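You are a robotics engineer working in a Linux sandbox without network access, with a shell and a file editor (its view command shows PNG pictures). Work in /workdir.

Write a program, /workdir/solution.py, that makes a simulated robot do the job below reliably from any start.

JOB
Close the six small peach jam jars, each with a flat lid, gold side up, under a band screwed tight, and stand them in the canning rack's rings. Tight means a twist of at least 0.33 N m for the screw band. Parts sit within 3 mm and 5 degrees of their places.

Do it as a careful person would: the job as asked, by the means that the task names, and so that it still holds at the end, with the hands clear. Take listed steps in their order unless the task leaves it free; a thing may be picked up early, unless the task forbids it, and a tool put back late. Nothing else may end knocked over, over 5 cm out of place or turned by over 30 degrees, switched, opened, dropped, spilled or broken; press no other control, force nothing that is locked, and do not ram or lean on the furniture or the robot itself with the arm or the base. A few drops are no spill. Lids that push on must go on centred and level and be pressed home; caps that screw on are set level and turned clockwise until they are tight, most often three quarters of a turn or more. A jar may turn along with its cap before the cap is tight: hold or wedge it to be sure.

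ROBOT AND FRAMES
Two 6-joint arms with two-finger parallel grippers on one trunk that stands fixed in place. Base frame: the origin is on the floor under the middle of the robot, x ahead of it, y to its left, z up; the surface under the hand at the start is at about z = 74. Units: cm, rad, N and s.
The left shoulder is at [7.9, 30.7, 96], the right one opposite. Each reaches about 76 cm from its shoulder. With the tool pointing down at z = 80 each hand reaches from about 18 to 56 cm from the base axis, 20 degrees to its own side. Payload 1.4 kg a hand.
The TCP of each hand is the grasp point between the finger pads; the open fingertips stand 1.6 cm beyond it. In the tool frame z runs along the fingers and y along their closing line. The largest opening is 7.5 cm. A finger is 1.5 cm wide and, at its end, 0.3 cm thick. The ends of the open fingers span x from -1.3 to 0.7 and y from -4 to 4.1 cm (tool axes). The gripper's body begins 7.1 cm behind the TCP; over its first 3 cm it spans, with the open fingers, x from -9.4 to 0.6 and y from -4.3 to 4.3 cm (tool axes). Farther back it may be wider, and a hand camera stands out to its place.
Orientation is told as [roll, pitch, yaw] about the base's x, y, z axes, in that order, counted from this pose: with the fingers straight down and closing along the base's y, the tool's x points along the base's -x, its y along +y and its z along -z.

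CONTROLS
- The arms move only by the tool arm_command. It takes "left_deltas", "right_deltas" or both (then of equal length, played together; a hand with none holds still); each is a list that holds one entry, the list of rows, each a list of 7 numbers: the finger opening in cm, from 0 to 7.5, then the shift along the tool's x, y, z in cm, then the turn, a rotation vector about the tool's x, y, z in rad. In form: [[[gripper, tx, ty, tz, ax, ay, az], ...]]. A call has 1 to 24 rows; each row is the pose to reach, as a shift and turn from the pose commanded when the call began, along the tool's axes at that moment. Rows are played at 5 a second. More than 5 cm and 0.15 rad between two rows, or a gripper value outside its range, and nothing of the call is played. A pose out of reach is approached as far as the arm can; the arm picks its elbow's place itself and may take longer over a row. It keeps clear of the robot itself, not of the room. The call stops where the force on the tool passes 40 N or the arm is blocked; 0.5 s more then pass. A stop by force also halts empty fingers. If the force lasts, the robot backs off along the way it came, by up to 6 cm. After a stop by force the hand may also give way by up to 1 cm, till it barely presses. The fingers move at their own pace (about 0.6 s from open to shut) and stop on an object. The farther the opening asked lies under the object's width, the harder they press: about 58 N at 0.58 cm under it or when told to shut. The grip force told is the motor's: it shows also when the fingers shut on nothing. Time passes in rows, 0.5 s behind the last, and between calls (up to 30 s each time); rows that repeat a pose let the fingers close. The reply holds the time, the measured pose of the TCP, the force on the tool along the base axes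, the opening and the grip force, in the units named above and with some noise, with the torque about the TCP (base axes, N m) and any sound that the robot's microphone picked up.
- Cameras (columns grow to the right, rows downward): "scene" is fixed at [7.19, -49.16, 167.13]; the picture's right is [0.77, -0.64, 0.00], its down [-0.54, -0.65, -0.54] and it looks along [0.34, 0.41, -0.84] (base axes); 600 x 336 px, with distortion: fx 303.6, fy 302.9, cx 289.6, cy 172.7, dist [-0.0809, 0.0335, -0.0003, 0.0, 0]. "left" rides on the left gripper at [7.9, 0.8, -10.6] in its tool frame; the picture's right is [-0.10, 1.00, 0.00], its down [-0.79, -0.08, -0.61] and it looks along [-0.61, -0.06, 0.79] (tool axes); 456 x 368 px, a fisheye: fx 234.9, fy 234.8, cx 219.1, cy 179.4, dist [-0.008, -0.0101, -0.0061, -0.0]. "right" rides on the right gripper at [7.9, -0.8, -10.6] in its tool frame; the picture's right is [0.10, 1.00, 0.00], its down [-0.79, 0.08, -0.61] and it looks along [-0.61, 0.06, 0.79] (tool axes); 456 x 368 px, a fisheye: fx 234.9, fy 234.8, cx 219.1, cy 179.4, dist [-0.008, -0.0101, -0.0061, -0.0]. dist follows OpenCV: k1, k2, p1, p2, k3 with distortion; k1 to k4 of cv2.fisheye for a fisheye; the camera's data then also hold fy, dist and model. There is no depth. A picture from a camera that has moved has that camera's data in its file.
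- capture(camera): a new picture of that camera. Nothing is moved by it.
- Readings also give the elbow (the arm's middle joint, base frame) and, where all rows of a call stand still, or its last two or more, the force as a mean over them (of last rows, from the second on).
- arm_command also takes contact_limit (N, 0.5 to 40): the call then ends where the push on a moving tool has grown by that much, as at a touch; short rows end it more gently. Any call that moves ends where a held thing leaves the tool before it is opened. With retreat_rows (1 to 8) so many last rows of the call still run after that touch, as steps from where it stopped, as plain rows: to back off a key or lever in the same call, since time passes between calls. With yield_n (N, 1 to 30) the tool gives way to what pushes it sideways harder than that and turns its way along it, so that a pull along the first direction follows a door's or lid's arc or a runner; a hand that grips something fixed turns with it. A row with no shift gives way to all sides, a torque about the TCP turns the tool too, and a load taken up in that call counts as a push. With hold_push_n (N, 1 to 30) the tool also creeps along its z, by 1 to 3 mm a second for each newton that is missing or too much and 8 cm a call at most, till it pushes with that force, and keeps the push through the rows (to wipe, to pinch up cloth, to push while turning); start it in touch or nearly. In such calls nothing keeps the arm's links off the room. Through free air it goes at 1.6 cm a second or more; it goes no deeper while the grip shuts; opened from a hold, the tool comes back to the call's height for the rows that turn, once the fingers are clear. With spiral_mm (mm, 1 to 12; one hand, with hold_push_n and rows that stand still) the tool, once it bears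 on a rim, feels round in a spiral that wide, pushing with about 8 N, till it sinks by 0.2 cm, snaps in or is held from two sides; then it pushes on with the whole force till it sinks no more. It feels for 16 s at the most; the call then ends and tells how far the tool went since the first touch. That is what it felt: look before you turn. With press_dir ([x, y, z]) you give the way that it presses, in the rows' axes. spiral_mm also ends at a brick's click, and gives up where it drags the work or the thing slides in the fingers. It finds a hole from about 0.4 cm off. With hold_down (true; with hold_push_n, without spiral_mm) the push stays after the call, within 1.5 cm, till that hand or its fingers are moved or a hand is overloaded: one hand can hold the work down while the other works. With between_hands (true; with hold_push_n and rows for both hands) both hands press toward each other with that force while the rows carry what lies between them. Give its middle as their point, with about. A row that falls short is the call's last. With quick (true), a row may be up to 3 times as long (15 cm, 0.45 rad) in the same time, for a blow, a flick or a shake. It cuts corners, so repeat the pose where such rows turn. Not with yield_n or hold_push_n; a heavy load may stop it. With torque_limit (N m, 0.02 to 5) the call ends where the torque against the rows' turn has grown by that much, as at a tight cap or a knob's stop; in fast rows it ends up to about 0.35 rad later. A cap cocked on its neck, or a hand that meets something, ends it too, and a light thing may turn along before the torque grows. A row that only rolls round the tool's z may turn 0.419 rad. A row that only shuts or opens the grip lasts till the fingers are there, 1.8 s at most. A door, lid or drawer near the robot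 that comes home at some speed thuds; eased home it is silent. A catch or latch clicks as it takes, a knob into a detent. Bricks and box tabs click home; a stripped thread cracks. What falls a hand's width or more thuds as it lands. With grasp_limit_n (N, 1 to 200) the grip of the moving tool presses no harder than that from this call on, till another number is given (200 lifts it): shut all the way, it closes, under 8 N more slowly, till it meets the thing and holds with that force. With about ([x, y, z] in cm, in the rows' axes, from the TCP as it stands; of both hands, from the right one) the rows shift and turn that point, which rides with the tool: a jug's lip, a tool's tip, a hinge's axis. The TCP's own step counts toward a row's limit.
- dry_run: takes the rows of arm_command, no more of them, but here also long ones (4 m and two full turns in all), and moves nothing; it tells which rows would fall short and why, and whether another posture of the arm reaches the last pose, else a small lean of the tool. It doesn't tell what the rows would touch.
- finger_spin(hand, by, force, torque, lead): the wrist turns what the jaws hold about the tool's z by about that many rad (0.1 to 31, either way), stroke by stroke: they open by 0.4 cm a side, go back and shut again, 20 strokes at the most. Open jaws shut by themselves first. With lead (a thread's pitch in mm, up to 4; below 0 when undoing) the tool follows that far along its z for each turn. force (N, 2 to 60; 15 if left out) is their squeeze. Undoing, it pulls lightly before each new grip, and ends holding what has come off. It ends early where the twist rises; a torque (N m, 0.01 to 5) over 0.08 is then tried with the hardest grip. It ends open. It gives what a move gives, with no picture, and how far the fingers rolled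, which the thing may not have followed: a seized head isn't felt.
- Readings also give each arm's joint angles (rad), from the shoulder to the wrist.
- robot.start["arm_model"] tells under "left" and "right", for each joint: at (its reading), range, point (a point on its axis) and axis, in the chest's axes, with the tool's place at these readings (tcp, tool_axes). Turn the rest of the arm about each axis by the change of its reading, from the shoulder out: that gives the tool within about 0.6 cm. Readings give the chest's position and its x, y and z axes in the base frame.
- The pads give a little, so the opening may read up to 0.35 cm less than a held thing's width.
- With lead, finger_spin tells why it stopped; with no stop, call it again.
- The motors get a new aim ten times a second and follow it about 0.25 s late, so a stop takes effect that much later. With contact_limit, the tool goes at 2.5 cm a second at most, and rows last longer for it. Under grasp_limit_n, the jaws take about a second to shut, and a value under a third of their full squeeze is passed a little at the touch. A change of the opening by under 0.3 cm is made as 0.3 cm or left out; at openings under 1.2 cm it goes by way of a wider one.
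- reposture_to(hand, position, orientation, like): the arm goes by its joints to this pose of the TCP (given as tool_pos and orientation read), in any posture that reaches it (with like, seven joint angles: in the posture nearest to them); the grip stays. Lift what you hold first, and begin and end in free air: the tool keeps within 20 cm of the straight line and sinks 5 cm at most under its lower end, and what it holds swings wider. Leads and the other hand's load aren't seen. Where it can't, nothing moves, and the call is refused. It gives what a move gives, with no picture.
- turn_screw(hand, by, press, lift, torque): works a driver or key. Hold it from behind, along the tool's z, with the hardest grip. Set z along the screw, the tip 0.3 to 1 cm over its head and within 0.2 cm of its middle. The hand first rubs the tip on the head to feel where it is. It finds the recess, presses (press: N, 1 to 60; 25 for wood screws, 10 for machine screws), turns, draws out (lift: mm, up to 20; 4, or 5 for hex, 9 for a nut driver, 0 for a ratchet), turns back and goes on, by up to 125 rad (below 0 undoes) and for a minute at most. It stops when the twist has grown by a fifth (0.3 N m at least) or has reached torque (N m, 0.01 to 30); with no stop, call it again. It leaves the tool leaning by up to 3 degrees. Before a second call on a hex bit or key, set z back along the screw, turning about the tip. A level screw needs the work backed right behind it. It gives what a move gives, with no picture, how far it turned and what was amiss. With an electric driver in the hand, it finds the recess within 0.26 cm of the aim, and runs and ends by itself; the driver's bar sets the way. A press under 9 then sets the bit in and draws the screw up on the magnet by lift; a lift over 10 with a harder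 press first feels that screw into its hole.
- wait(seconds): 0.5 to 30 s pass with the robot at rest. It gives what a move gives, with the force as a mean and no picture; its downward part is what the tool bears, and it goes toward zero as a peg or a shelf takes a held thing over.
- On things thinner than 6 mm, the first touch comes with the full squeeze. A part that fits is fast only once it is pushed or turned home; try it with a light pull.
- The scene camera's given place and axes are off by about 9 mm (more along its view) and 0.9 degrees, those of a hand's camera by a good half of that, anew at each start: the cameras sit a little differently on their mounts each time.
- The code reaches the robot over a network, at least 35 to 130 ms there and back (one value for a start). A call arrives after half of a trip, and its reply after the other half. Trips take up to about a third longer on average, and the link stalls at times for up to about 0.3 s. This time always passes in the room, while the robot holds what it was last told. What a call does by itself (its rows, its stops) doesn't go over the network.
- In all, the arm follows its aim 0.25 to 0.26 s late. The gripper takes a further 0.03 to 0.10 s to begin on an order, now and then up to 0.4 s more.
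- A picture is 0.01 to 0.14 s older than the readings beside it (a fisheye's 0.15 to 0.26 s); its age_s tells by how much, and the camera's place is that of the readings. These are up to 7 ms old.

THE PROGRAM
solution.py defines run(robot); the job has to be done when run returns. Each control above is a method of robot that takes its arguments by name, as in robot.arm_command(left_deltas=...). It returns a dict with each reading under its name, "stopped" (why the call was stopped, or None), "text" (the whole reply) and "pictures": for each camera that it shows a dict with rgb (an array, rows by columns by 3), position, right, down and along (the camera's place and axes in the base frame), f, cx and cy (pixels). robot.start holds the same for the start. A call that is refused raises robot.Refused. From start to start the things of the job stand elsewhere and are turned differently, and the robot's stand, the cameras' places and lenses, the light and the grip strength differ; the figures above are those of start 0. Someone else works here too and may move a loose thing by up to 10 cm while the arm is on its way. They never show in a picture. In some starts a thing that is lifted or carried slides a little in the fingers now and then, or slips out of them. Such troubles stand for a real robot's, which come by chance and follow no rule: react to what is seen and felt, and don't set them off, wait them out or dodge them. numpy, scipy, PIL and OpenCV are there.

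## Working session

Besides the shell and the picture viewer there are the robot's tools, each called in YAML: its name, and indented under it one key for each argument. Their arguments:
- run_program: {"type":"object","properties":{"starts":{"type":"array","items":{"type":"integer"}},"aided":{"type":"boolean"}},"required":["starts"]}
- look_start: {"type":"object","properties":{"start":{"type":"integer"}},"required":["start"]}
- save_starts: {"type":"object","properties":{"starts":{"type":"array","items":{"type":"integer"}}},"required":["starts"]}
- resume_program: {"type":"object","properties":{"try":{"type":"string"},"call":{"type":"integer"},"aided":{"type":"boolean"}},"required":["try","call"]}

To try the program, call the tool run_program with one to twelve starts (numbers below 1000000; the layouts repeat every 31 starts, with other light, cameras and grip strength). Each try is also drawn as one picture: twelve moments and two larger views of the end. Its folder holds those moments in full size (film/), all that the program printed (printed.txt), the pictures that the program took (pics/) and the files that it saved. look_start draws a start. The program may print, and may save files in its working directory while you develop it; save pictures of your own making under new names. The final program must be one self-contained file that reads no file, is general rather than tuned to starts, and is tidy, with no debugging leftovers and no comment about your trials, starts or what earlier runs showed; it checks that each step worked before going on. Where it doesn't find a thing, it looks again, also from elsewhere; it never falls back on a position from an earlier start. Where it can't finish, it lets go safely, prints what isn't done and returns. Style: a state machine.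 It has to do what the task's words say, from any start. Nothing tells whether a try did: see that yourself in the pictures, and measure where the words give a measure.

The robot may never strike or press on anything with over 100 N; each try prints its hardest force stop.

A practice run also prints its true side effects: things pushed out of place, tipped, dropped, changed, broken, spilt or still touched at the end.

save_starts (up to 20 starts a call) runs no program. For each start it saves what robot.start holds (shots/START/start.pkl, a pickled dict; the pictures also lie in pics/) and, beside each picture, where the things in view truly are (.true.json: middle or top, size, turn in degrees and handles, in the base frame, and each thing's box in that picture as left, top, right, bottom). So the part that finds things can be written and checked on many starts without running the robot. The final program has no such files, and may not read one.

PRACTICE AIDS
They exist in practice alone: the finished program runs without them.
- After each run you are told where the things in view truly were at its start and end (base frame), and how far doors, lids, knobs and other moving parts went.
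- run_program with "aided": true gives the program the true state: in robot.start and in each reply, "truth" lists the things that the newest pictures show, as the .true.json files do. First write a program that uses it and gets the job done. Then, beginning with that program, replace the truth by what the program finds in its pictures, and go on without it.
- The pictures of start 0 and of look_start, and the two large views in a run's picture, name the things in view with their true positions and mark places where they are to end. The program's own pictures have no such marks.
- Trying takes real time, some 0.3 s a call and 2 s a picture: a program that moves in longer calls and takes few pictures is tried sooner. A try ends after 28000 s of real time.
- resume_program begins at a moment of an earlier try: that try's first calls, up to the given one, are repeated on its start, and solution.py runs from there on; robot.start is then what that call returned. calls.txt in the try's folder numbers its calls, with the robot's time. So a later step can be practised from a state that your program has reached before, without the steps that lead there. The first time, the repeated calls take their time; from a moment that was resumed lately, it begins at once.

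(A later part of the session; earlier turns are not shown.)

run_program:
  starts: [0,2,3,4,7,11,13,14,17,18]
  aided: true

```text
start 0: the program ran to its end; ended at 80 s after 40 calls; force stops 0; side effects: none; picture: runs/022_start0/film.png
truly, at the start (base frame, cm): canning rack middle [51.3, 3.7, 75.6], turned -88.0 degrees; small peach jam jar middle [43.5, 56.7, 78.9], turned 111.0 degrees; flat jam lid middle [42.4, -21.0, 76.0], turned -178.0 degrees; small peach jam jar middle [72.5, 40.2, 78.9], turned -143.0 degrees; flat jam lid middle [42.7, -31.0, 76.0], turned -178.0 degrees; small peach jam jar middle [37.0, 28.5, 78.9], turned 84.0 degrees; flat jam lid middle [43.0, -41.0, 76.0], turned -178.0 degrees; small peach jam jar middle [60.8, 51.6, 78.9], turned 48.0 degrees; flat jam lid middle [52.4, -20.7, 76.0], turned -178.0 degrees; small peach jam jar middle [49.4, 27.3, 78.9], turned 119.0 degrees; flat jam lid middle [52.7, -30.7, 76.0], turned -178.0 degrees; small peach jam jar middle [61.7, 30.3, 78.9], turned -105.0 degrees; flat jam lid middle [53.0, -40.7, 76.0], turned -178.0 degrees; screw band middle [31.4, -6.5, 74.8], turned 176.0 degrees; screw band middle [52.5, 40.7, 74.8], turned 164.0 degrees; screw band middle [31.6, -17.4, 74.8], turned 177.0 degrees
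truly, at the end (base frame, cm): canning rack middle [51.3, 3.7, 75.6], turned -88.0 degrees; small peach jam jar middle [43.5, 56.7, 78.9], turned 111.0 degrees; flat jam lid middle [42.4, -21.0, 76.0], turned -178.0 degrees; small peach jam jar middle [72.5, 40.2, 78.9], turned -143.0 degrees; flat jam lid middle [42.7, -31.0, 76.0], turned -178.0 degrees; small peach jam jar middle [37.0, 28.5, 78.9], turned 84.0 degrees; flat jam lid middle [43.0, -41.0, 76.0], turned -178.0 degrees; small peach jam jar middle [60.8, 51.6, 78.9], turned 48.0 degrees; flat jam lid middle [52.4, -20.7, 76.0], turned -178.0 degrees; small peach jam jar middle [49.4, 27.3, 78.9], turned 119.0 degrees; flat jam lid middle [52.7, -30.7, 76.0], turned -178.0 degrees; small peach jam jar middle [61.7, 30.3, 78.9], turned -105.0 degrees; flat jam lid middle [53.0, -40.7, 76.0], turned -178.0 degrees; screw band middle [31.4, -6.5, 74.8], turned 176.0 degrees; screw band middle [52.5, 40.7, 74.8], turned 164.0 degrees; screw band middle [31.6, -17.4, 74.8], turned 177.0 degrees
n.py", line 1706, in run
    state = state()
  File "solution.py", line 1993, in w
    b=io.BytesIO(); P(b).dump((J.scene,J.jar,J.move,J.involved,J.surveyed,J.setbacks,[(a.hold,a.opening,a.load,a.aim,a.chain.offsets,a.chain.base,a.mount) for a in J.arms])); CHK[D.n]=(name,b.getvalue())
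                    ~~~~~~~~~^^^^^^^^^^^^^^^^^^^^^^^^^^^^^^^^^^^^^^^^^^^^^^^^^^^^^^^^^^^^^^^^^^^^^^^^^^^^^^^^^^^^^^^^^^^^^^^^^^^^^^^^^^^^^^^^^^^^^^^^^^^^^^^^^^^^^^^^^^^^^^^^
  File "solution.py", line 1964, in persistent_id
    def persistent_id(s,o): return ('k',KINDS.index(o)) if isinstance(o,Kind) else ('a',HANDS.index(o.name)) if isinstance(o,Arm) else ('c',o.__name__) if isinstance(o,type) and o.__name__ in('Scene','Thing','Hold','Move') else None
                                                                                        ^^^^^
NameError: name 'HANDS' is not defined. Did you mean: 'HAND'?

40 calls 40 setbacks 0 cpu 4

start 2: the program ran to its end; ended at 81 s after 40 calls; force stops 0; side effects: none; picture: runs/022_start2/film.png
truly, at the start (base frame, cm): canning rack middle [44.7, 15.6, 75.6], turned -7.0 degrees; small peach jam jar middle [62.7, 56.6, 78.9], turned -141.0 degrees; flat jam lid middle [48.5, -8.3, 76.0], turned 171.0 degrees; small peach jam jar middle [42.8, 59.6, 78.9], turned 41.0 degrees; flat jam lid middle [46.9, -18.1, 76.0], turned 171.0 degrees; small peach jam jar middle [41.0, 32.4, 78.9], turned -174.0 degrees; flat jam lid middle [45.3, -28.0, 76.0], turned 171.0 degrees; small peach jam jar middle [48.9, 48.2, 78.9], turned 90.0 degrees; flat jam lid middle [58.4, -9.9, 76.0], turned 171.0 degrees; small peach jam jar middle [61.7, 33.9, 78.9], turned -87.0 degrees; flat jam lid middle [56.8, -19.8, 76.0], turned 171.0 degrees; small peach jam jar middle [52.4, 35.7, 78.9], turned 82.0 degrees; flat jam lid middle [55.1, -29.6, 76.0], turned 171.0 degrees; screw band middle [33.2, -6.1, 74.8], turned -104.0 degrees; screw band middle [30.2, 32.2, 74.8], turned -79.0 degrees; screw band middle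 [31.2, -26.3, 74.8], turned -179.0 degrees
truly, at the end (base frame, cm): canning rack middle [44.7, 15.6, 75.6], turned -7.0 degrees; small peach jam jar middle [62.7, 56.6, 78.9], turned -141.0 degrees; small peach jam jar middle [42.8, 59.6, 78.9], turned 41.0 degrees; flat jam lid middle [46.9, -18.1, 76.0], turned 171.0 degrees; small peach jam jar middle [41.0, 32.4, 78.9], turned -174.0 degrees; flat jam lid middle [45.3, -28.0, 76.0], turned 171.0 degrees; small peach jam jar middle [48.9, 48.2, 78.9], turned 90.0 degrees; flat jam lid middle [58.4, -9.9, 76.0], turned 171.0 degrees; small peach jam jar middle [61.7, 33.9, 78.9], turned -87.0 degrees; flat jam lid middle [56.8, -19.8, 76.0], turned 171.0 degrees; small peach jam jar middle [52.4, 35.7, 78.9], turned 82.0 degrees; flat jam lid middle [55.1, -29.6, 76.0], turned 171.0 degrees; screw band middle [33.2, -6.1, 74.8], turned -104.0 degrees; screw band middle [30.2, 32.2, 74.8], turned -79.0 degrees; screw band middle [31.2, -26.3, 74.8], turned -179.0 degrees; screw band middle [35.0, 42.3, 74.8], turned -169.0 degrees
n.py", line 1706, in run
    state = state()
  File "solution.py", line 1993, in w
    b=io.BytesIO(); P(b).dump((J.scene,J.jar,J.move,J.involved,J.surveyed,J.setbacks,[(a.hold,a.opening,a.load,a.aim,a.chain.offsets,a.chain.base,a.mount) for a in J.arms])); CHK[D.n]=(name,b.getvalue())
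                    ~~~~~~~~~^^^^^^^^^^^^^^^^^^^^^^^^^^^^^^^^^^^^^^^^^^^^^^^^^^^^^^^^^^^^^^^^^^^^^^^^^^^^^^^^^^^^^^^^^^^^^^^^^^^^^^^^^^^^^^^^^^^^^^^^^^^^^^^^^^^^^^^^^^^^^^^^
  File "solution.py", line 1964, in persistent_id
    def persistent_id(s,o): return ('k',KINDS.index(o)) if isinstance(o,Kind) else ('a',HANDS.index(o.name)) if isinstance(o,Arm) else ('c',o.__name__) if isinstance(o,type) and o.__name__ in('Scene','Thing','Hold','Move') else None
                                                                                        ^^^^^
NameError: name 'HANDS' is not defined. Did you mean: 'HAND'?

40 calls 40 setbacks 0 cpu 3

start 3: the program ran to its end; ended at 79 s after 40 calls; force stops 0; side effects: none; picture: runs/022_start3/film.png
truly, at the start (base frame, cm): canning rack middle [48.8, 8.7, 75.6], turned -90.0 degrees; small peach jam jar middle [52.1, 61.5, 78.9], turned -67.0 degrees; flat jam lid middle [50.9, -15.1, 76.0], turned 172.0 degrees; small peach jam jar middle [52.2, 45.7, 78.9], turned 146.0 degrees; flat jam lid middle [49.4, -25.0, 76.0], turned 172.0 degrees; small peach jam jar middle [52.0, 32.9, 78.9], turned 162.0 degrees; flat jam lid middle [48.0, -34.9, 76.0], turned 172.0 degrees; small peach jam jar middle [71.7, 49.2, 78.9], turned 66.0 degrees; flat jam lid middle [60.8, -16.5, 76.0], turned 172.0 degrees; small peach jam jar middle [63.1, 33.1, 78.9], turned 85.0 degrees; flat jam lid middle [59.3, -26.4, 76.0], turned 172.0 degrees; small peach jam jar middle [63.6, 20.6, 78.9], turned -172.0 degrees; flat jam lid middle [57.9, -36.3, 76.0], turned 172.0 degrees; screw band middle [31.5, 6.3, 74.8], turned 122.0 degrees; screw band middle [33.2, 25.6, 74.8], turned -111.0 degrees; screw band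 middle [31.7, -18.9, 74.8], turned 166.0 degrees
truly, at the end (base frame, cm): canning rack middle [48.8, 8.7, 75.6], turned -90.0 degrees; small peach jam jar middle [52.1, 61.5, 78.9], turned -67.0 degrees; flat jam lid middle [50.9, -15.1, 76.0], turned 172.0 degrees; small peach jam jar middle [52.2, 45.7, 78.9], turned 146.0 degrees; flat jam lid middle [49.4, -25.0, 76.0], turned 172.0 degrees; small peach jam jar middle [52.0, 32.9, 78.9], turned 162.0 degrees; flat jam lid middle [48.0, -34.9, 76.0], turned 172.0 degrees; small peach jam jar middle [71.7, 49.2, 78.9], turned 66.0 degrees; flat jam lid middle [60.8, -16.5, 76.0], turned 172.0 degrees; small peach jam jar middle [63.1, 33.1, 78.9], turned 85.0 degrees; flat jam lid middle [59.3, -26.4, 76.0], turned 172.0 degrees; small peach jam jar middle [63.6, 20.6, 78.9], turned -172.0 degrees; flat jam lid middle [57.9, -36.3, 76.0], turned 172.0 degrees; screw band middle [31.5, 6.3, 74.8], turned 122.0 degrees; screw band middle [33.2, 25.6, 74.8], turned -111.0 degrees; screw band middle [31.7, -18.9, 74.8], turned 166.0 degrees
n.py", line 1706, in run
    state = state()
  File "solution.py", line 1993, in w
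    b=io.BytesIO(); P(b).dump((J.scene,J.jar,J.move,J.involved,J.surveyed,J.setbacks,[(a.hold,a.opening,a.load,a.aim,a.chain.offsets,a.chain.base,a.mount) for a in J.arms])); CHK[D.n]=(name,b.getvalue())
                    ~~~~~~~~~^^^^^^^^^^^^^^^^^^^^^^^^^^^^^^^^^^^^^^^^^^^^^^^^^^^^^^^^^^^^^^^^^^^^^^^^^^^^^^^^^^^^^^^^^^^^^^^^^^^^^^^^^^^^^^^^^^^^^^^^^^^^^^^^^^^^^^^^^^^^^^^^
  File "solution.py", line 1964, in persistent_id
    def persistent_id(s,o): return ('k',KINDS.index(o)) if isinstance(o,Kind) else ('a',HANDS.index(o.name)) if isinstance(o,Arm) else ('c',o.__name__) if isinstance(o,type) and o.__name__ in('Scene','Thing','Hold','Move') else None
                                                                                        ^^^^^
NameError: name 'HANDS' is not defined. Did you mean: 'HAND'?

40 calls 40 setbacks 0 cpu 3

start 4: the program ran to its end; ended at 150 s after 80 calls; force stops 0; side effects: none; picture: runs/022_start4/film.png
truly, at the start (base frame, cm): canning rack middle [52.5, 9.8, 75.6], turned -93.0 degrees; small peach jam jar middle [45.2, 34.0, 78.9], turned 19.0 degrees; flat jam lid middle [52.4, -13.7, 76.0], turned 177.0 degrees; small peach jam jar middle [45.4, 47.3, 78.9], turned -166.0 degrees; flat jam lid middle [51.8, -23.7, 76.0], turned 177.0 degrees; small peach jam jar middle [30.8, 47.1, 78.9], turned -111.0 degrees; flat jam lid middle [51.2, -33.7, 76.0], turned 177.0 degrees; small peach jam jar middle [61.4, 34.0, 78.9], turned -175.0 degrees; flat jam lid middle [62.4, -14.3, 76.0], turned 177.0 degrees; small peach jam jar middle [72.3, 44.3, 78.9], turned -103.0 degrees; flat jam lid middle [61.8, -24.3, 76.0], turned 177.0 degrees; small peach jam jar middle [29.2, 33.1, 78.9], turned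 6.0 degrees; flat jam lid middle [61.2, -34.3, 76.0], turned 177.0 degrees; screw band middle [31.2, -8.4, 74.8], turned -150.0 degrees; screw band middle [31.2, 13.0, 74.8], turned 23.0 degrees; screw band middle [38.0, -41.6, 74.8], turned -1.0 degrees
truly, at the end (base frame, cm): canning rack middle [52.5, 9.8, 75.6], turned -93.0 degrees; small peach jam jar middle [45.2, 34.0, 78.9], turned 19.0 degrees; flat jam lid middle [52.4, -13.7, 76.0], turned 177.0 degrees; small peach jam jar middle [45.4, 47.3, 78.9], turned -166.0 degrees; flat jam lid middle [51.8, -23.7, 76.0], turned 177.0 degrees; small peach jam jar middle [30.8, 47.1, 78.9], turned -111.0 degrees; flat jam lid middle [51.2, -33.7, 76.0], turned 177.0 degrees; small peach jam jar middle [61.4, 34.0, 78.9], turned -175.0 degrees; flat jam lid middle [62.4, -14.3, 76.0], turned 177.0 degrees; small peach jam jar middle [72.3, 44.3, 78.9], turned -103.0 degrees; flat jam lid middle [61.8, -24.3, 76.0], turned 177.0 degrees; small peach jam jar middle [29.2, 33.1, 78.9], turned 6.0 degrees; flat jam lid middle [61.2, -34.3, 76.0], turned 177.0 degrees; screw band middle [31.2, 13.0, 74.8], turned 23.0 degrees; screw band middle [38.0, -41.6, 74.8], turned -1.0 degrees; screw band middle [32.1, 59.3, 74.8], turned 114.0 degrees
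42 misfit [(9, 0.72), (9, 1.14)]
n.py", line 1706, in run
    state = state()
  File "solution.py", line 1993, in w
    b=io.BytesIO(); P(b).dump((J.scene,J.jar,J.move,J.involved,J.surveyed,J.setbacks,[(a.hold,a.opening,a.load,a.aim,a.chain.offsets,a.chain.base,a.mount) for a in J.arms])); CHK[D.n]=(name,b.getvalue())
                    ~~~~~~~~~^^^^^^^^^^^^^^^^^^^^^^^^^^^^^^^^^^^^^^^^^^^^^^^^^^^^^^^^^^^^^^^^^^^^^^^^^^^^^^^^^^^^^^^^^^^^^^^^^^^^^^^^^^^^^^^^^^^^^^^^^^^^^^^^^^^^^^^^^^^^^^^^
  File "solution.py", line 1964, in persistent_id
    def persistent_id(s,o): return ('k',KINDS.index(o)) if isinstance(o,Kind) else ('a',HANDS.index(o.name)) if isinstance(o,Arm) else ('c',o.__name__) if isinstance(o,type) and o.__name__ in('Scene','Thing','Hold','Move') else None
                                                                                        ^^^^^
NameError: name 'HANDS' is not defined. Did you mean: 'HAND'?

80 calls 80 setbacks 0 cpu 5

start 7: the program ran to its end; ended at 149 s after 80 calls; force stops 0; side effects: none; picture: runs/022_start7/film.png
truly, at the start (base frame, cm): canning rack middle [38.5, 5.0, 75.6], turned -90.0 degrees; small peach jam jar middle [60.6, 34.2, 78.9], turned -25.0 degrees; flat jam lid middle [36.4, -16.2, 76.0], turned 179.0 degrees; small peach jam jar middle [33.7, 40.1, 78.9], turned -178.0 degrees; flat jam lid middle [36.2, -26.1, 76.0], turned 179.0 degrees; small peach jam jar middle [20.3, 19.1, 78.9], turned -60.0 degrees; flat jam lid middle [35.9, -36.1, 76.0], turned 179.0 degrees; small peach jam jar middle [55.2, 48.9, 78.9], turned -123.0 degrees; flat jam lid middle [46.4, -16.4, 76.0], turned 179.0 degrees; small peach jam jar middle [52.8, 19.1, 78.9], turned -1.0 degrees; flat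 jam lid middle [46.2, -26.4, 76.0], turned 179.0 degrees; small peach jam jar middle [37.3, 29.5, 78.9], turned -120.0 degrees; flat jam lid middle [45.9, -36.4, 76.0], turned 179.0 degrees; screw band middle [22.9, -4.9, 74.8], turned 13.0 degrees; screw band middle [22.2, 32.6, 74.8], turned 15.0 degrees; screw band middle [21.3, -30.8, 74.8], turned 148.0 degrees
truly, at the end (base frame, cm): canning rack middle [38.5, 5.0, 75.6], turned -90.0 degrees; small peach jam jar middle [60.6, 34.2, 78.9], turned -25.0 degrees; flat jam lid middle [36.4, -16.2, 76.0], turned 179.0 degrees; small peach jam jar middle [33.7, 40.1, 78.9], turned -178.0 degrees; flat jam lid middle [36.2, -26.1, 76.0], turned 179.0 degrees; small peach jam jar middle [20.3, 19.1, 78.9], turned -60.0 degrees; flat jam lid middle [35.9, -36.1, 76.0], turned 179.0 degrees; small peach jam jar middle [55.2, 48.9, 78.9], turned -123.0 degrees; flat jam lid middle [46.4, -16.4, 76.0], turned 179.0 degrees; small peach jam jar middle [52.8, 19.1, 78.9], turned -1.0 degrees; flat jam lid middle [46.2, -26.4, 76.0], turned 179.0 degrees; small peach jam jar middle [37.3, 29.5, 78.9], turned -120.0 degrees; flat jam lid middle [45.9, -36.4, 76.0], turned 179.0 degrees; screw band middle [22.9, -4.9, 74.8], turned 13.0 degrees; screw band middle [22.2, 32.6, 74.8], turned 15.0 degrees; screw band middle [21.3, -30.8, 74.8], turned 148.0 degrees
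42 misfit [(9, 0.71), (9, 0.7)]
n.py", line 1706, in run
    state = state()
  File "solution.py", line 1993, in w
    b=io.BytesIO(); P(b).dump((J.scene,J.jar,J.move,J.involved,J.surveyed,J.setbacks,[(a.hold,a.opening,a.load,a.aim,a.chain.offsets,a.chain.base,a.mount) for a in J.arms])); CHK[D.n]=(name,b.getvalue())
                    ~~~~~~~~~^^^^^^^^^^^^^^^^^^^^^^^^^^^^^^^^^^^^^^^^^^^^^^^^^^^^^^^^^^^^^^^^^^^^^^^^^^^^^^^^^^^^^^^^^^^^^^^^^^^^^^^^^^^^^^^^^^^^^^^^^^^^^^^^^^^^^^^^^^^^^^^^
  File "solution.py", line 1964, in persistent_id
    def persistent_id(s,o): return ('k',KINDS.index(o)) if isinstance(o,Kind) else ('a',HANDS.index(o.name)) if isinstance(o,Arm) else ('c',o.__name__) if isinstance(o,type) and o.__name__ in('Scene','Thing','Hold','Move') else None
                                                                                        ^^^^^
NameError: name 'HANDS' is not defined. Did you mean: 'HAND'?

80 calls 80 setbacks 0 cpu 4

start 11: the program ran to its end; ended at 153 s after 80 calls; force stops 0; side effects: none; picture: runs/022_start11/film.png
truly, at the start (base frame, cm): canning rack middle [43.4, 19.3, 75.6], turned -93.0 degrees; small peach jam jar middle [44.4, 63.8, 78.9], turned -135.0 degrees; flat jam lid middle [38.5, -2.5, 76.0], turned 180.0 degrees; small peach jam jar middle [26.2, 38.3, 78.9], turned -3.0 degrees; flat jam lid middle [38.5, -12.5, 76.0], turned 180.0 degrees; small peach jam jar middle [43.3, 43.4, 78.9], turned 103.0 degrees; flat jam lid middle [38.5, -22.5, 76.0], turned 180.0 degrees; small peach jam jar middle [61.4, 63.2, 78.9], turned 36.0 degrees; flat jam lid middle [48.5, -2.5, 76.0], turned 180.0 degrees; small peach jam jar middle [46.4, 52.8, 78.9], turned -171.0 degrees; flat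 jam lid middle [48.5, -12.5, 76.0], turned 180.0 degrees; small peach jam jar middle [57.4, 44.4, 78.9], turned 6.0 degrees; flat jam lid middle [48.5, -22.5, 76.0], turned 180.0 degrees; screw band middle [26.6, 12.2, 74.8], turned -165.0 degrees; screw band middle [26.3, 25.0, 74.8], turned -16.0 degrees; screw band middle [22.6, -6.9, 74.8], turned -46.0 degrees
truly, at the end (base frame, cm): canning rack middle [43.4, 19.3, 75.6], turned -93.0 degrees; small peach jam jar middle [44.4, 63.8, 78.9], turned -135.0 degrees; flat jam lid middle [38.5, -2.5, 76.0], turned 180.0 degrees; small peach jam jar middle [26.2, 38.3, 78.9], turned -3.0 degrees; flat jam lid middle [38.5, -12.5, 76.0], turned 180.0 degrees; small peach jam jar middle [43.3, 43.4, 78.9], turned 103.0 degrees; flat jam lid middle [38.5, -22.5, 76.0], turned 180.0 degrees; small peach jam jar middle [61.4, 63.2, 78.9], turned 36.0 degrees; flat jam lid middle [48.5, -2.5, 76.0], turned 180.0 degrees; small peach jam jar middle [46.4, 52.8, 78.9], turned -171.0 degrees; flat jam lid middle [48.5, -12.5, 76.0], turned 180.0 degrees; small peach jam jar middle [57.4, 44.4, 78.9], turned 6.0 degrees; flat jam lid middle [48.5, -22.5, 76.0], turned 180.0 degrees; screw band middle [26.6, 12.2, 74.8], turned -165.0 degrees; screw band middle [26.3, 25.0, 74.8], turned -16.0 degrees; screw band middle [22.6, -6.9, 74.8], turned -46.0 degrees
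42 misfit [(9, 0.59), (9, 0.94)]
n.py", line 1706, in run
    state = state()
  File "solution.py", line 1993, in w
    b=io.BytesIO(); P(b).dump((J.scene,J.jar,J.move,J.involved,J.surveyed,J.setbacks,[(a.hold,a.opening,a.load,a.aim,a.chain.offsets,a.chain.base,a.mount) for a in J.arms])); CHK[D.n]=(name,b.getvalue())
                    ~~~~~~~~~^^^^^^^^^^^^^^^^^^^^^^^^^^^^^^^^^^^^^^^^^^^^^^^^^^^^^^^^^^^^^^^^^^^^^^^^^^^^^^^^^^^^^^^^^^^^^^^^^^^^^^^^^^^^^^^^^^^^^^^^^^^^^^^^^^^^^^^^^^^^^^^^
  File "solution.py", line 1964, in persistent_id
    def persistent_id(s,o): return ('k',KINDS.index(o)) if isinstance(o,Kind) else ('a',HANDS.index(o.name)) if isinstance(o,Arm) else ('c',o.__name__) if isinstance(o,type) and o.__name__ in('Scene','Thing','Hold','Move') else None
                                                                                        ^^^^^
NameError: name 'HANDS' is not defined. Did you mean: 'HAND'?

80 calls 80 setbacks 0 cpu 5

start 13: the program ran to its end; ended at 151 s after 81 calls; force stops 0; side effects: none; picture: runs/022_start13/film.png
truly, at the start (base frame, cm): canning rack middle [33.8, 11.2, 75.6], turned 178.0 degrees; small peach jam jar middle [31.3, 55.8, 78.9], turned -106.0 degrees; flat jam lid middle [33.5, -7.5, 76.0], turned 180.0 degrees; small peach jam jar middle [19.6, 27.1, 78.9], turned 100.0 degrees; flat jam lid middle [33.5, -17.5, 76.0], turned 180.0 degrees; small peach jam jar middle [43.3, 46.8, 78.9], turned 3.0 degrees; flat jam lid middle [33.5, -27.5, 76.0], turned 180.0 degrees; small peach jam jar middle [51.4, 61.3, 78.9], turned -115.0 degrees; flat jam lid middle [43.5, -7.5, 76.0], turned 180.0 degrees; small peach jam jar middle [45.3, 30.8, 78.9], turned 112.0 degrees; flat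 jam lid middle [43.5, -17.5, 76.0], turned 180.0 degrees; small peach jam jar middle [54.3, 42.0, 78.9], turned -170.0 degrees; flat jam lid middle [43.5, -27.5, 76.0], turned 180.0 degrees; screw band middle [53.2, -16.6, 74.8], turned -12.0 degrees; screw band middle [29.4, 38.0, 74.8], turned -18.0 degrees; screw band middle [23.8, -17.8, 74.8], turned -24.0 degrees
truly, at the end (base frame, cm): canning rack middle [33.8, 11.2, 75.6], turned 178.0 degrees; small peach jam jar middle [31.3, 55.8, 78.9], turned -106.0 degrees; flat jam lid middle [33.5, -7.5, 76.0], turned 180.0 degrees; small peach jam jar middle [19.6, 27.1, 78.9], turned 100.0 degrees; flat jam lid middle [33.5, -17.5, 76.0], turned 180.0 degrees; small peach jam jar middle [43.3, 46.8, 78.9], turned 3.0 degrees; flat jam lid middle [33.5, -27.5, 76.0], turned 180.0 degrees; small peach jam jar middle [51.4, 61.3, 78.9], turned -115.0 degrees; flat jam lid middle [43.5, -7.5, 76.0], turned 180.0 degrees; small peach jam jar middle [45.3, 30.8, 78.9], turned 112.0 degrees; flat jam lid middle [43.5, -17.5, 76.0], turned 180.0 degrees; small peach jam jar middle [54.3, 42.0, 78.9], turned -170.0 degrees; flat jam lid middle [43.5, -27.5, 76.0], turned 180.0 degrees; screw band middle [53.2, -16.6, 74.8], turned -12.0 degrees; screw band middle [29.4, 38.0, 74.8], turned -18.0 degrees; screw band middle [23.8, -17.8, 74.8], turned -24.0 degrees
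43 misfit [(9, 1.05), (9, 1.08)]
n.py", line 1706, in run
    state = state()
  File "solution.py", line 1993, in w
    b=io.BytesIO(); P(b).dump((J.scene,J.jar,J.move,J.involved,J.surveyed,J.setbacks,[(a.hold,a.opening,a.load,a.aim,a.chain.offsets,a.chain.base,a.mount) for a in J.arms])); CHK[D.n]=(name,b.getvalue())
                    ~~~~~~~~~^^^^^^^^^^^^^^^^^^^^^^^^^^^^^^^^^^^^^^^^^^^^^^^^^^^^^^^^^^^^^^^^^^^^^^^^^^^^^^^^^^^^^^^^^^^^^^^^^^^^^^^^^^^^^^^^^^^^^^^^^^^^^^^^^^^^^^^^^^^^^^^^
  File "solution.py", line 1964, in persistent_id
    def persistent_id(s,o): return ('k',KINDS.index(o)) if isinstance(o,Kind) else ('a',HANDS.index(o.name)) if isinstance(o,Arm) else ('c',o.__name__) if isinstance(o,type) and o.__name__ in('Scene','Thing','Hold','Move') else None
                                                                                        ^^^^^
NameError: name 'HANDS' is not defined. Did you mean: 'HAND'?

81 calls 81 setbacks 0 cpu 4

start 14: the program ran to its end; ended at 81 s after 40 calls; force stops 0; side effects: none; picture: runs/022_start14/film.png
truly, at the start (base frame, cm): canning rack middle [40.6, 19.8, 75.6], turned -89.0 degrees; small peach jam jar middle [33.9, 70.8, 78.9], turned 120.0 degrees; flat jam lid middle [32.8, -3.2, 76.0], turned 175.0 degrees; small peach jam jar middle [39.4, 58.9, 78.9], turned 133.0 degrees; flat jam lid middle [31.9, -13.2, 76.0], turned 175.0 degrees; small peach jam jar middle [33.2, 47.1, 78.9], turned -179.0 degrees; flat jam lid middle [31.1, -23.2, 76.0], turned 175.0 degrees; small peach jam jar middle [49.6, 65.7, 78.9], turned 10.0 degrees; flat jam lid middle [42.8, -4.1, 76.0], turned 175.0 degrees; small peach jam jar middle [63.0, 49.8, 78.9], turned -132.0 degrees; flat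 jam lid middle [41.9, -14.1, 76.0], turned 175.0 degrees; small peach jam jar middle [49.3, 43.7, 78.9], turned -177.0 degrees; flat jam lid middle [41.0, -24.0, 76.0], turned 175.0 degrees; screw band middle [19.5, -22.1, 74.8], turned -7.0 degrees; screw band middle [23.2, 47.6, 74.8], turned 98.0 degrees; screw band middle [59.2, -8.5, 74.8], turned -36.0 degrees
truly, at the end (base frame, cm): canning rack middle [40.6, 19.8, 75.6], turned -89.0 degrees; small peach jam jar middle [33.9, 70.8, 78.9], turned 120.0 degrees; flat jam lid middle [32.8, -3.2, 76.0], turned 175.0 degrees; small peach jam jar middle [39.4, 58.9, 78.9], turned 133.0 degrees; flat jam lid middle [31.9, -13.2, 76.0], turned 175.0 degrees; small peach jam jar middle [33.2, 47.1, 78.9], turned -179.0 degrees; flat jam lid middle [31.1, -23.2, 76.0], turned 175.0 degrees; small peach jam jar middle [49.6, 65.7, 78.9], turned 10.0 degrees; flat jam lid middle [42.8, -4.1, 76.0], turned 175.0 degrees; small peach jam jar middle [63.0, 49.8, 78.9], turned -132.0 degrees; flat jam lid middle [41.9, -14.1, 76.0], turned 175.0 degrees; small peach jam jar middle [49.3, 43.7, 78.9], turned -177.0 degrees; flat jam lid middle [41.0, -24.0, 76.0], turned 175.0 degrees; screw band middle [23.2, 47.6, 74.8], turned 98.0 degrees; screw band middle [59.2, -8.5, 74.8], turned -36.0 degrees; screw band middle [22.4, 34.7, 74.8], turned -97.0 degrees
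n.py", line 1706, in run
    state = state()
  File "solution.py", line 1993, in w
    b=io.BytesIO(); P(b).dump((J.scene,J.jar,J.move,J.involved,J.surveyed,J.setbacks,[(a.hold,a.opening,a.load,a.aim,a.chain.offsets,a.chain.base,a.mount) for a in J.arms])); CHK[D.n]=(name,b.getvalue())
                    ~~~~~~~~~^^^^^^^^^^^^^^^^^^^^^^^^^^^^^^^^^^^^^^^^^^^^^^^^^^^^^^^^^^^^^^^^^^^^^^^^^^^^^^^^^^^^^^^^^^^^^^^^^^^^^^^^^^^^^^^^^^^^^^^^^^^^^^^^^^^^^^^^^^^^^^^^
  File "solution.py", line 1964, in persistent_id
    def persistent_id(s,o): return ('k',KINDS.index(o)) if isinstance(o,Kind) else ('a',HANDS.index(o.name)) if isinstance(o,Arm) else ('c',o.__name__) if isinstance(o,type) and o.__name__ in('Scene','Thing','Hold','Move') else None
                                                                                        ^^^^^
NameError: name 'HANDS' is not defined. Did you mean: 'HAND'?

40 calls 40 setbacks 0 cpu 3

start 17: the program ran to its end; ended at 147 s after 80 calls; force stops 0; side effects: none; picture: runs/022_start17/film.png
truly, at the start (base frame, cm): canning rack middle [48.5, -0.9, 75.6], turned -89.0 degrees; small peach jam jar middle [50.4, 42.5, 78.9], turned 120.0 degrees; flat jam lid middle [50.6, -25.9, 76.0], turned 179.0 degrees; small peach jam jar middle [39.0, 30.4, 78.9], turned 72.0 degrees; flat jam lid middle [50.6, -35.9, 76.0], turned 179.0 degrees; small peach jam jar middle [64.6, 28.1, 78.9], turned 172.0 degrees; flat jam lid middle [50.5, -45.9, 76.0], turned 179.0 degrees; small peach jam jar middle [67.4, 42.9, 78.9], turned -19.0 degrees; flat jam lid middle [60.6, -26.0, 76.0], turned 179.0 degrees; small peach jam jar middle [52.2, 31.0, 78.9], turned -179.0 degrees; flat jam lid middle [60.6, -36.0,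 76.0], turned 179.0 degrees; small peach jam jar middle [53.3, 21.9, 78.9], turned 178.0 degrees; flat jam lid middle [60.5, -46.0, 76.0], turned 179.0 degrees; screw band middle [32.1, -11.8, 74.8], turned 25.0 degrees; screw band middle [32.9, 1.8, 74.8], turned -178.0 degrees; screw band middle [38.8, -26.6, 74.8], turned -96.0 degrees
truly, at the end (base frame, cm): canning rack middle [48.5, -0.9, 75.6], turned -89.0 degrees; small peach jam jar middle [50.4, 42.5, 78.9], turned 120.0 degrees; flat jam lid middle [50.6, -25.9, 76.0], turned 179.0 degrees; small peach jam jar middle [39.0, 30.4, 78.9], turned 72.0 degrees; flat jam lid middle [50.6, -35.9, 76.0], turned 179.0 degrees; small peach jam jar middle [64.6, 28.1, 78.9], turned 172.0 degrees; flat jam lid middle [50.5, -45.9, 76.0], turned 179.0 degrees; small peach jam jar middle [67.4, 42.9, 78.9], turned -19.0 degrees; flat jam lid middle [60.6, -26.0, 76.0], turned 179.0 degrees; small peach jam jar middle [52.2, 31.0, 78.9], turned -179.0 degrees; flat jam lid middle [60.6, -36.0, 76.0], turned 179.0 degrees; small peach jam jar middle [53.3, 21.9, 78.9], turned 178.0 degrees; flat jam lid middle [60.5, -46.0, 76.0], turned 179.0 degrees; screw band middle [32.1, -11.8, 74.8], turned 25.0 degrees; screw band middle [32.9, 1.8, 74.8], turned -178.0 degrees; screw band middle [38.8, -26.6, 74.8], turned -96.0 degrees
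42 misfit [(9, 0.75), (9, 0.71)]
n.py", line 1706, in run
    state = state()
  File "solution.py", line 1993, in w
    b=io.BytesIO(); P(b).dump((J.scene,J.jar,J.move,J.involved,J.surveyed,J.setbacks,[(a.hold,a.opening,a.load,a.aim,a.chain.offsets,a.chain.base,a.mount) for a in J.arms])); CHK[D.n]=(name,b.getvalue())
                    ~~~~~~~~~^^^^^^^^^^^^^^^^^^^^^^^^^^^^^^^^^^^^^^^^^^^^^^^^^^^^^^^^^^^^^^^^^^^^^^^^^^^^^^^^^^^^^^^^^^^^^^^^^^^^^^^^^^^^^^^^^^^^^^^^^^^^^^^^^^^^^^^^^^^^^^^^
  File "solution.py", line 1964, in persistent_id
    def persistent_id(s,o): return ('k',KINDS.index(o)) if isinstance(o,Kind) else ('a',HANDS.index(o.name)) if isinstance(o,Arm) else ('c',o.__name__) if isinstance(o,type) and o.__name__ in('Scene','Thing','Hold','Move') else None
                                                                                        ^^^^^
NameError: name 'HANDS' is not defined. Did you mean: 'HAND'?

80 calls 80 setbacks 0 cpu 5

start 18: the program ran to its end; ended at 153 s after 79 calls; force stops 0; side effects: none; picture: runs/022_start18/film.png
truly, at the start (base frame, cm): canning rack middle [40.3, 13.6, 75.6], turned -90.0 degrees; small peach jam jar middle [31.9, 64.7, 78.9], turned 119.0 degrees; flat jam lid middle [33.1, -13.2, 76.0], turned -171.0 degrees; small peach jam jar middle [22.2, 47.0, 78.9], turned -147.0 degrees; flat jam lid middle [34.6, -23.1, 76.0], turned -171.0 degrees; small peach jam jar middle [33.7, 39.7, 78.9], turned -167.0 degrees; flat jam lid middle [36.2, -33.0, 76.0], turned -171.0 degrees; small peach jam jar middle [49.7, 56.4, 78.9], turned 2.0 degrees; flat jam lid middle [43.0, -11.7, 76.0], turned -171.0 degrees; small peach jam jar middle [62.3, 44.8, 78.9], turned -121.0 degrees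; flat jam lid middle [44.5, -21.6, 76.0], turned -171.0 degrees; small peach jam jar middle [48.3, 39.0, 78.9], turned -164.0 degrees; flat jam lid middle [46.1, -31.5, 76.0], turned -171.0 degrees; screw band middle [20.1, 1.8, 74.8], turned -95.0 degrees; screw band middle [21.1, 35.4, 74.8], turned -170.0 degrees; screw band middle [23.2, -16.3, 74.8], turned 101.0 degrees
truly, at the end (base frame, cm): canning rack middle [40.3, 13.6, 75.6], turned -90.0 degrees; small peach jam jar middle [31.9, 64.7, 78.9], turned 119.0 degrees; flat jam lid middle [33.1, -13.2, 76.0], turned -171.0 degrees; small peach jam jar middle [22.2, 47.0, 78.9], turned -147.0 degrees; flat jam lid middle [34.6, -23.1, 76.0], turned -171.0 degrees; small peach jam jar middle [33.7, 39.7, 78.9], turned -167.0 degrees; flat jam lid middle [36.2, -33.0, 76.0], turned -171.0 degrees; small peach jam jar middle [49.7, 56.4, 78.9], turned 2.0 degrees; flat jam lid middle [43.0, -11.7, 76.0], turned -171.0 degrees; small peach jam jar middle [62.3, 44.8, 78.9], turned -121.0 degrees; flat jam lid middle [44.5, -21.6, 76.0], turned -171.0 degrees; small peach jam jar middle [48.3, 39.0, 78.9], turned -164.0 degrees; flat jam lid middle [46.1, -31.5, 76.0], turned -171.0 degrees; screw band middle [21.1, 35.4, 74.8], turned -170.0 degrees; screw band middle [20.5, -27.8, 74.8], turned 159.0 degrees; screw band middle [21.6, 65.0, 74.8], turned 90.0 degrees
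41 misfit [(9, 0.6), (9, 0.9)]
n.py", line 1706, in run
    state = state()
  File "solution.py", line 1993, in w
    b=io.BytesIO(); P(b).dump((J.scene,J.jar,J.move,J.involved,J.surveyed,J.setbacks,[(a.hold,a.opening,a.load,a.aim,a.chain.offsets,a.chain.base,a.mount) for a in J.arms])); CHK[D.n]=(name,b.getvalue())
                    ~~~~~~~~~^^^^^^^^^^^^^^^^^^^^^^^^^^^^^^^^^^^^^^^^^^^^^^^^^^^^^^^^^^^^^^^^^^^^^^^^^^^^^^^^^^^^^^^^^^^^^^^^^^^^^^^^^^^^^^^^^^^^^^^^^^^^^^^^^^^^^^^^^^^^^^^^
  File "solution.py", line 1964, in persistent_id
    def persistent_id(s,o): return ('k',KINDS.index(o)) if isinstance(o,Kind) else ('a',HANDS.index(o.name)) if isinstance(o,Arm) else ('c',o.__name__) if isinstance(o,type) and o.__name__ in('Scene','Thing','Hold','Move') else None
                                                                                        ^^^^^
NameError: name 'HANDS' is not defined. Did you mean: 'HAND'?

79 calls 79 setbacks 0 cpu 5
```

```bash
cd /workdir && ls src dev tmp runs | head -120 && wc -l src/*.py dev/*.py && cat dev/cfg.json
```

```text
dev:
cfg.json
e_band.py
e_cal.py
e_close.py
e_fric.py
e_hand.py
e_job.py
e_lid.py
e_one.py
e_over.py
e_screw.py
geo.py
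holes.py
offline.py
tips.py
x.py
xarm.py

runs:
002_start1
003_start0
004_start0
004_start10
004_start16
004_start7
005_start0
005_start10
006_start12
006_start15
006_start9
007_start15
007_start9
008_start9
009_start9
010_start9
011_start9
012_start9
013_start9
014_start0
014_start1
014_start10
014_start12
014_start13
014_start14
014_start19
014_start2
014_start3
014_start5
014_start6
014_start8
015_start1
016_start1
017_start1
018_start1
019_start1
020_start1
021_start0
021_start2
021_start3
022_start0
022_start11
022_start13
022_start14
022_start17
022_start18
022_start2
022_start3
022_start4
022_start7

src:
a_geometry.py
b_vision.py
c_arm.py
d_things.py
e_plan.py
f_survey.py
g_skills.py
h_choose.py
i_job.py

tmp:
a.png
b.png
c.png
cal.pkl
cal2.pkl
det.pkl
e1.py
e2.py
e3.py
e4.py
e5.py
e6.py
ed.py
ev.py
fake.py
jumps.py
lay.py
layouts.pkl
mont.py
old_geometry.py
plan_sim.py
plot_lay.py
pool.pkl
prof.py
sol_a.py
t1.py
t10.py
t11.py
t12.py
t13.py
t14.py
t15.py
t16.py
t17.py
t18.py
t19.py
t2.py
   191 src/a_geometry.py
   259 src/b_vision.py
   255 src/c_arm.py
   184 src/d_things.py
   271 src/e_plan.py
   107 src/f_survey.py
   323 src/g_skills.py
    91 src/h_choose.py
   212 src/i_job.py
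    20 dev/e_band.py
    24 dev/e_cal.py
    17 dev/e_close.py
    18 dev/e_fric.py
     9 dev/e_hand.py
   121 dev/e_job.py
    22 dev/e_lid.py
    46 dev/e_one.py
     6 dev/e_over.py
    19 dev/e_screw.py
    71 dev/geo.py
    45 dev/holes.py
    47 dev/offline.py
    10 dev/tips.py
    56 dev/x.py
    42 dev/xarm.py
  2466 total
{"cache":true,"extra":true,"stop":{"shift":2},"max_calls":400,"max_setbacks":2}
```

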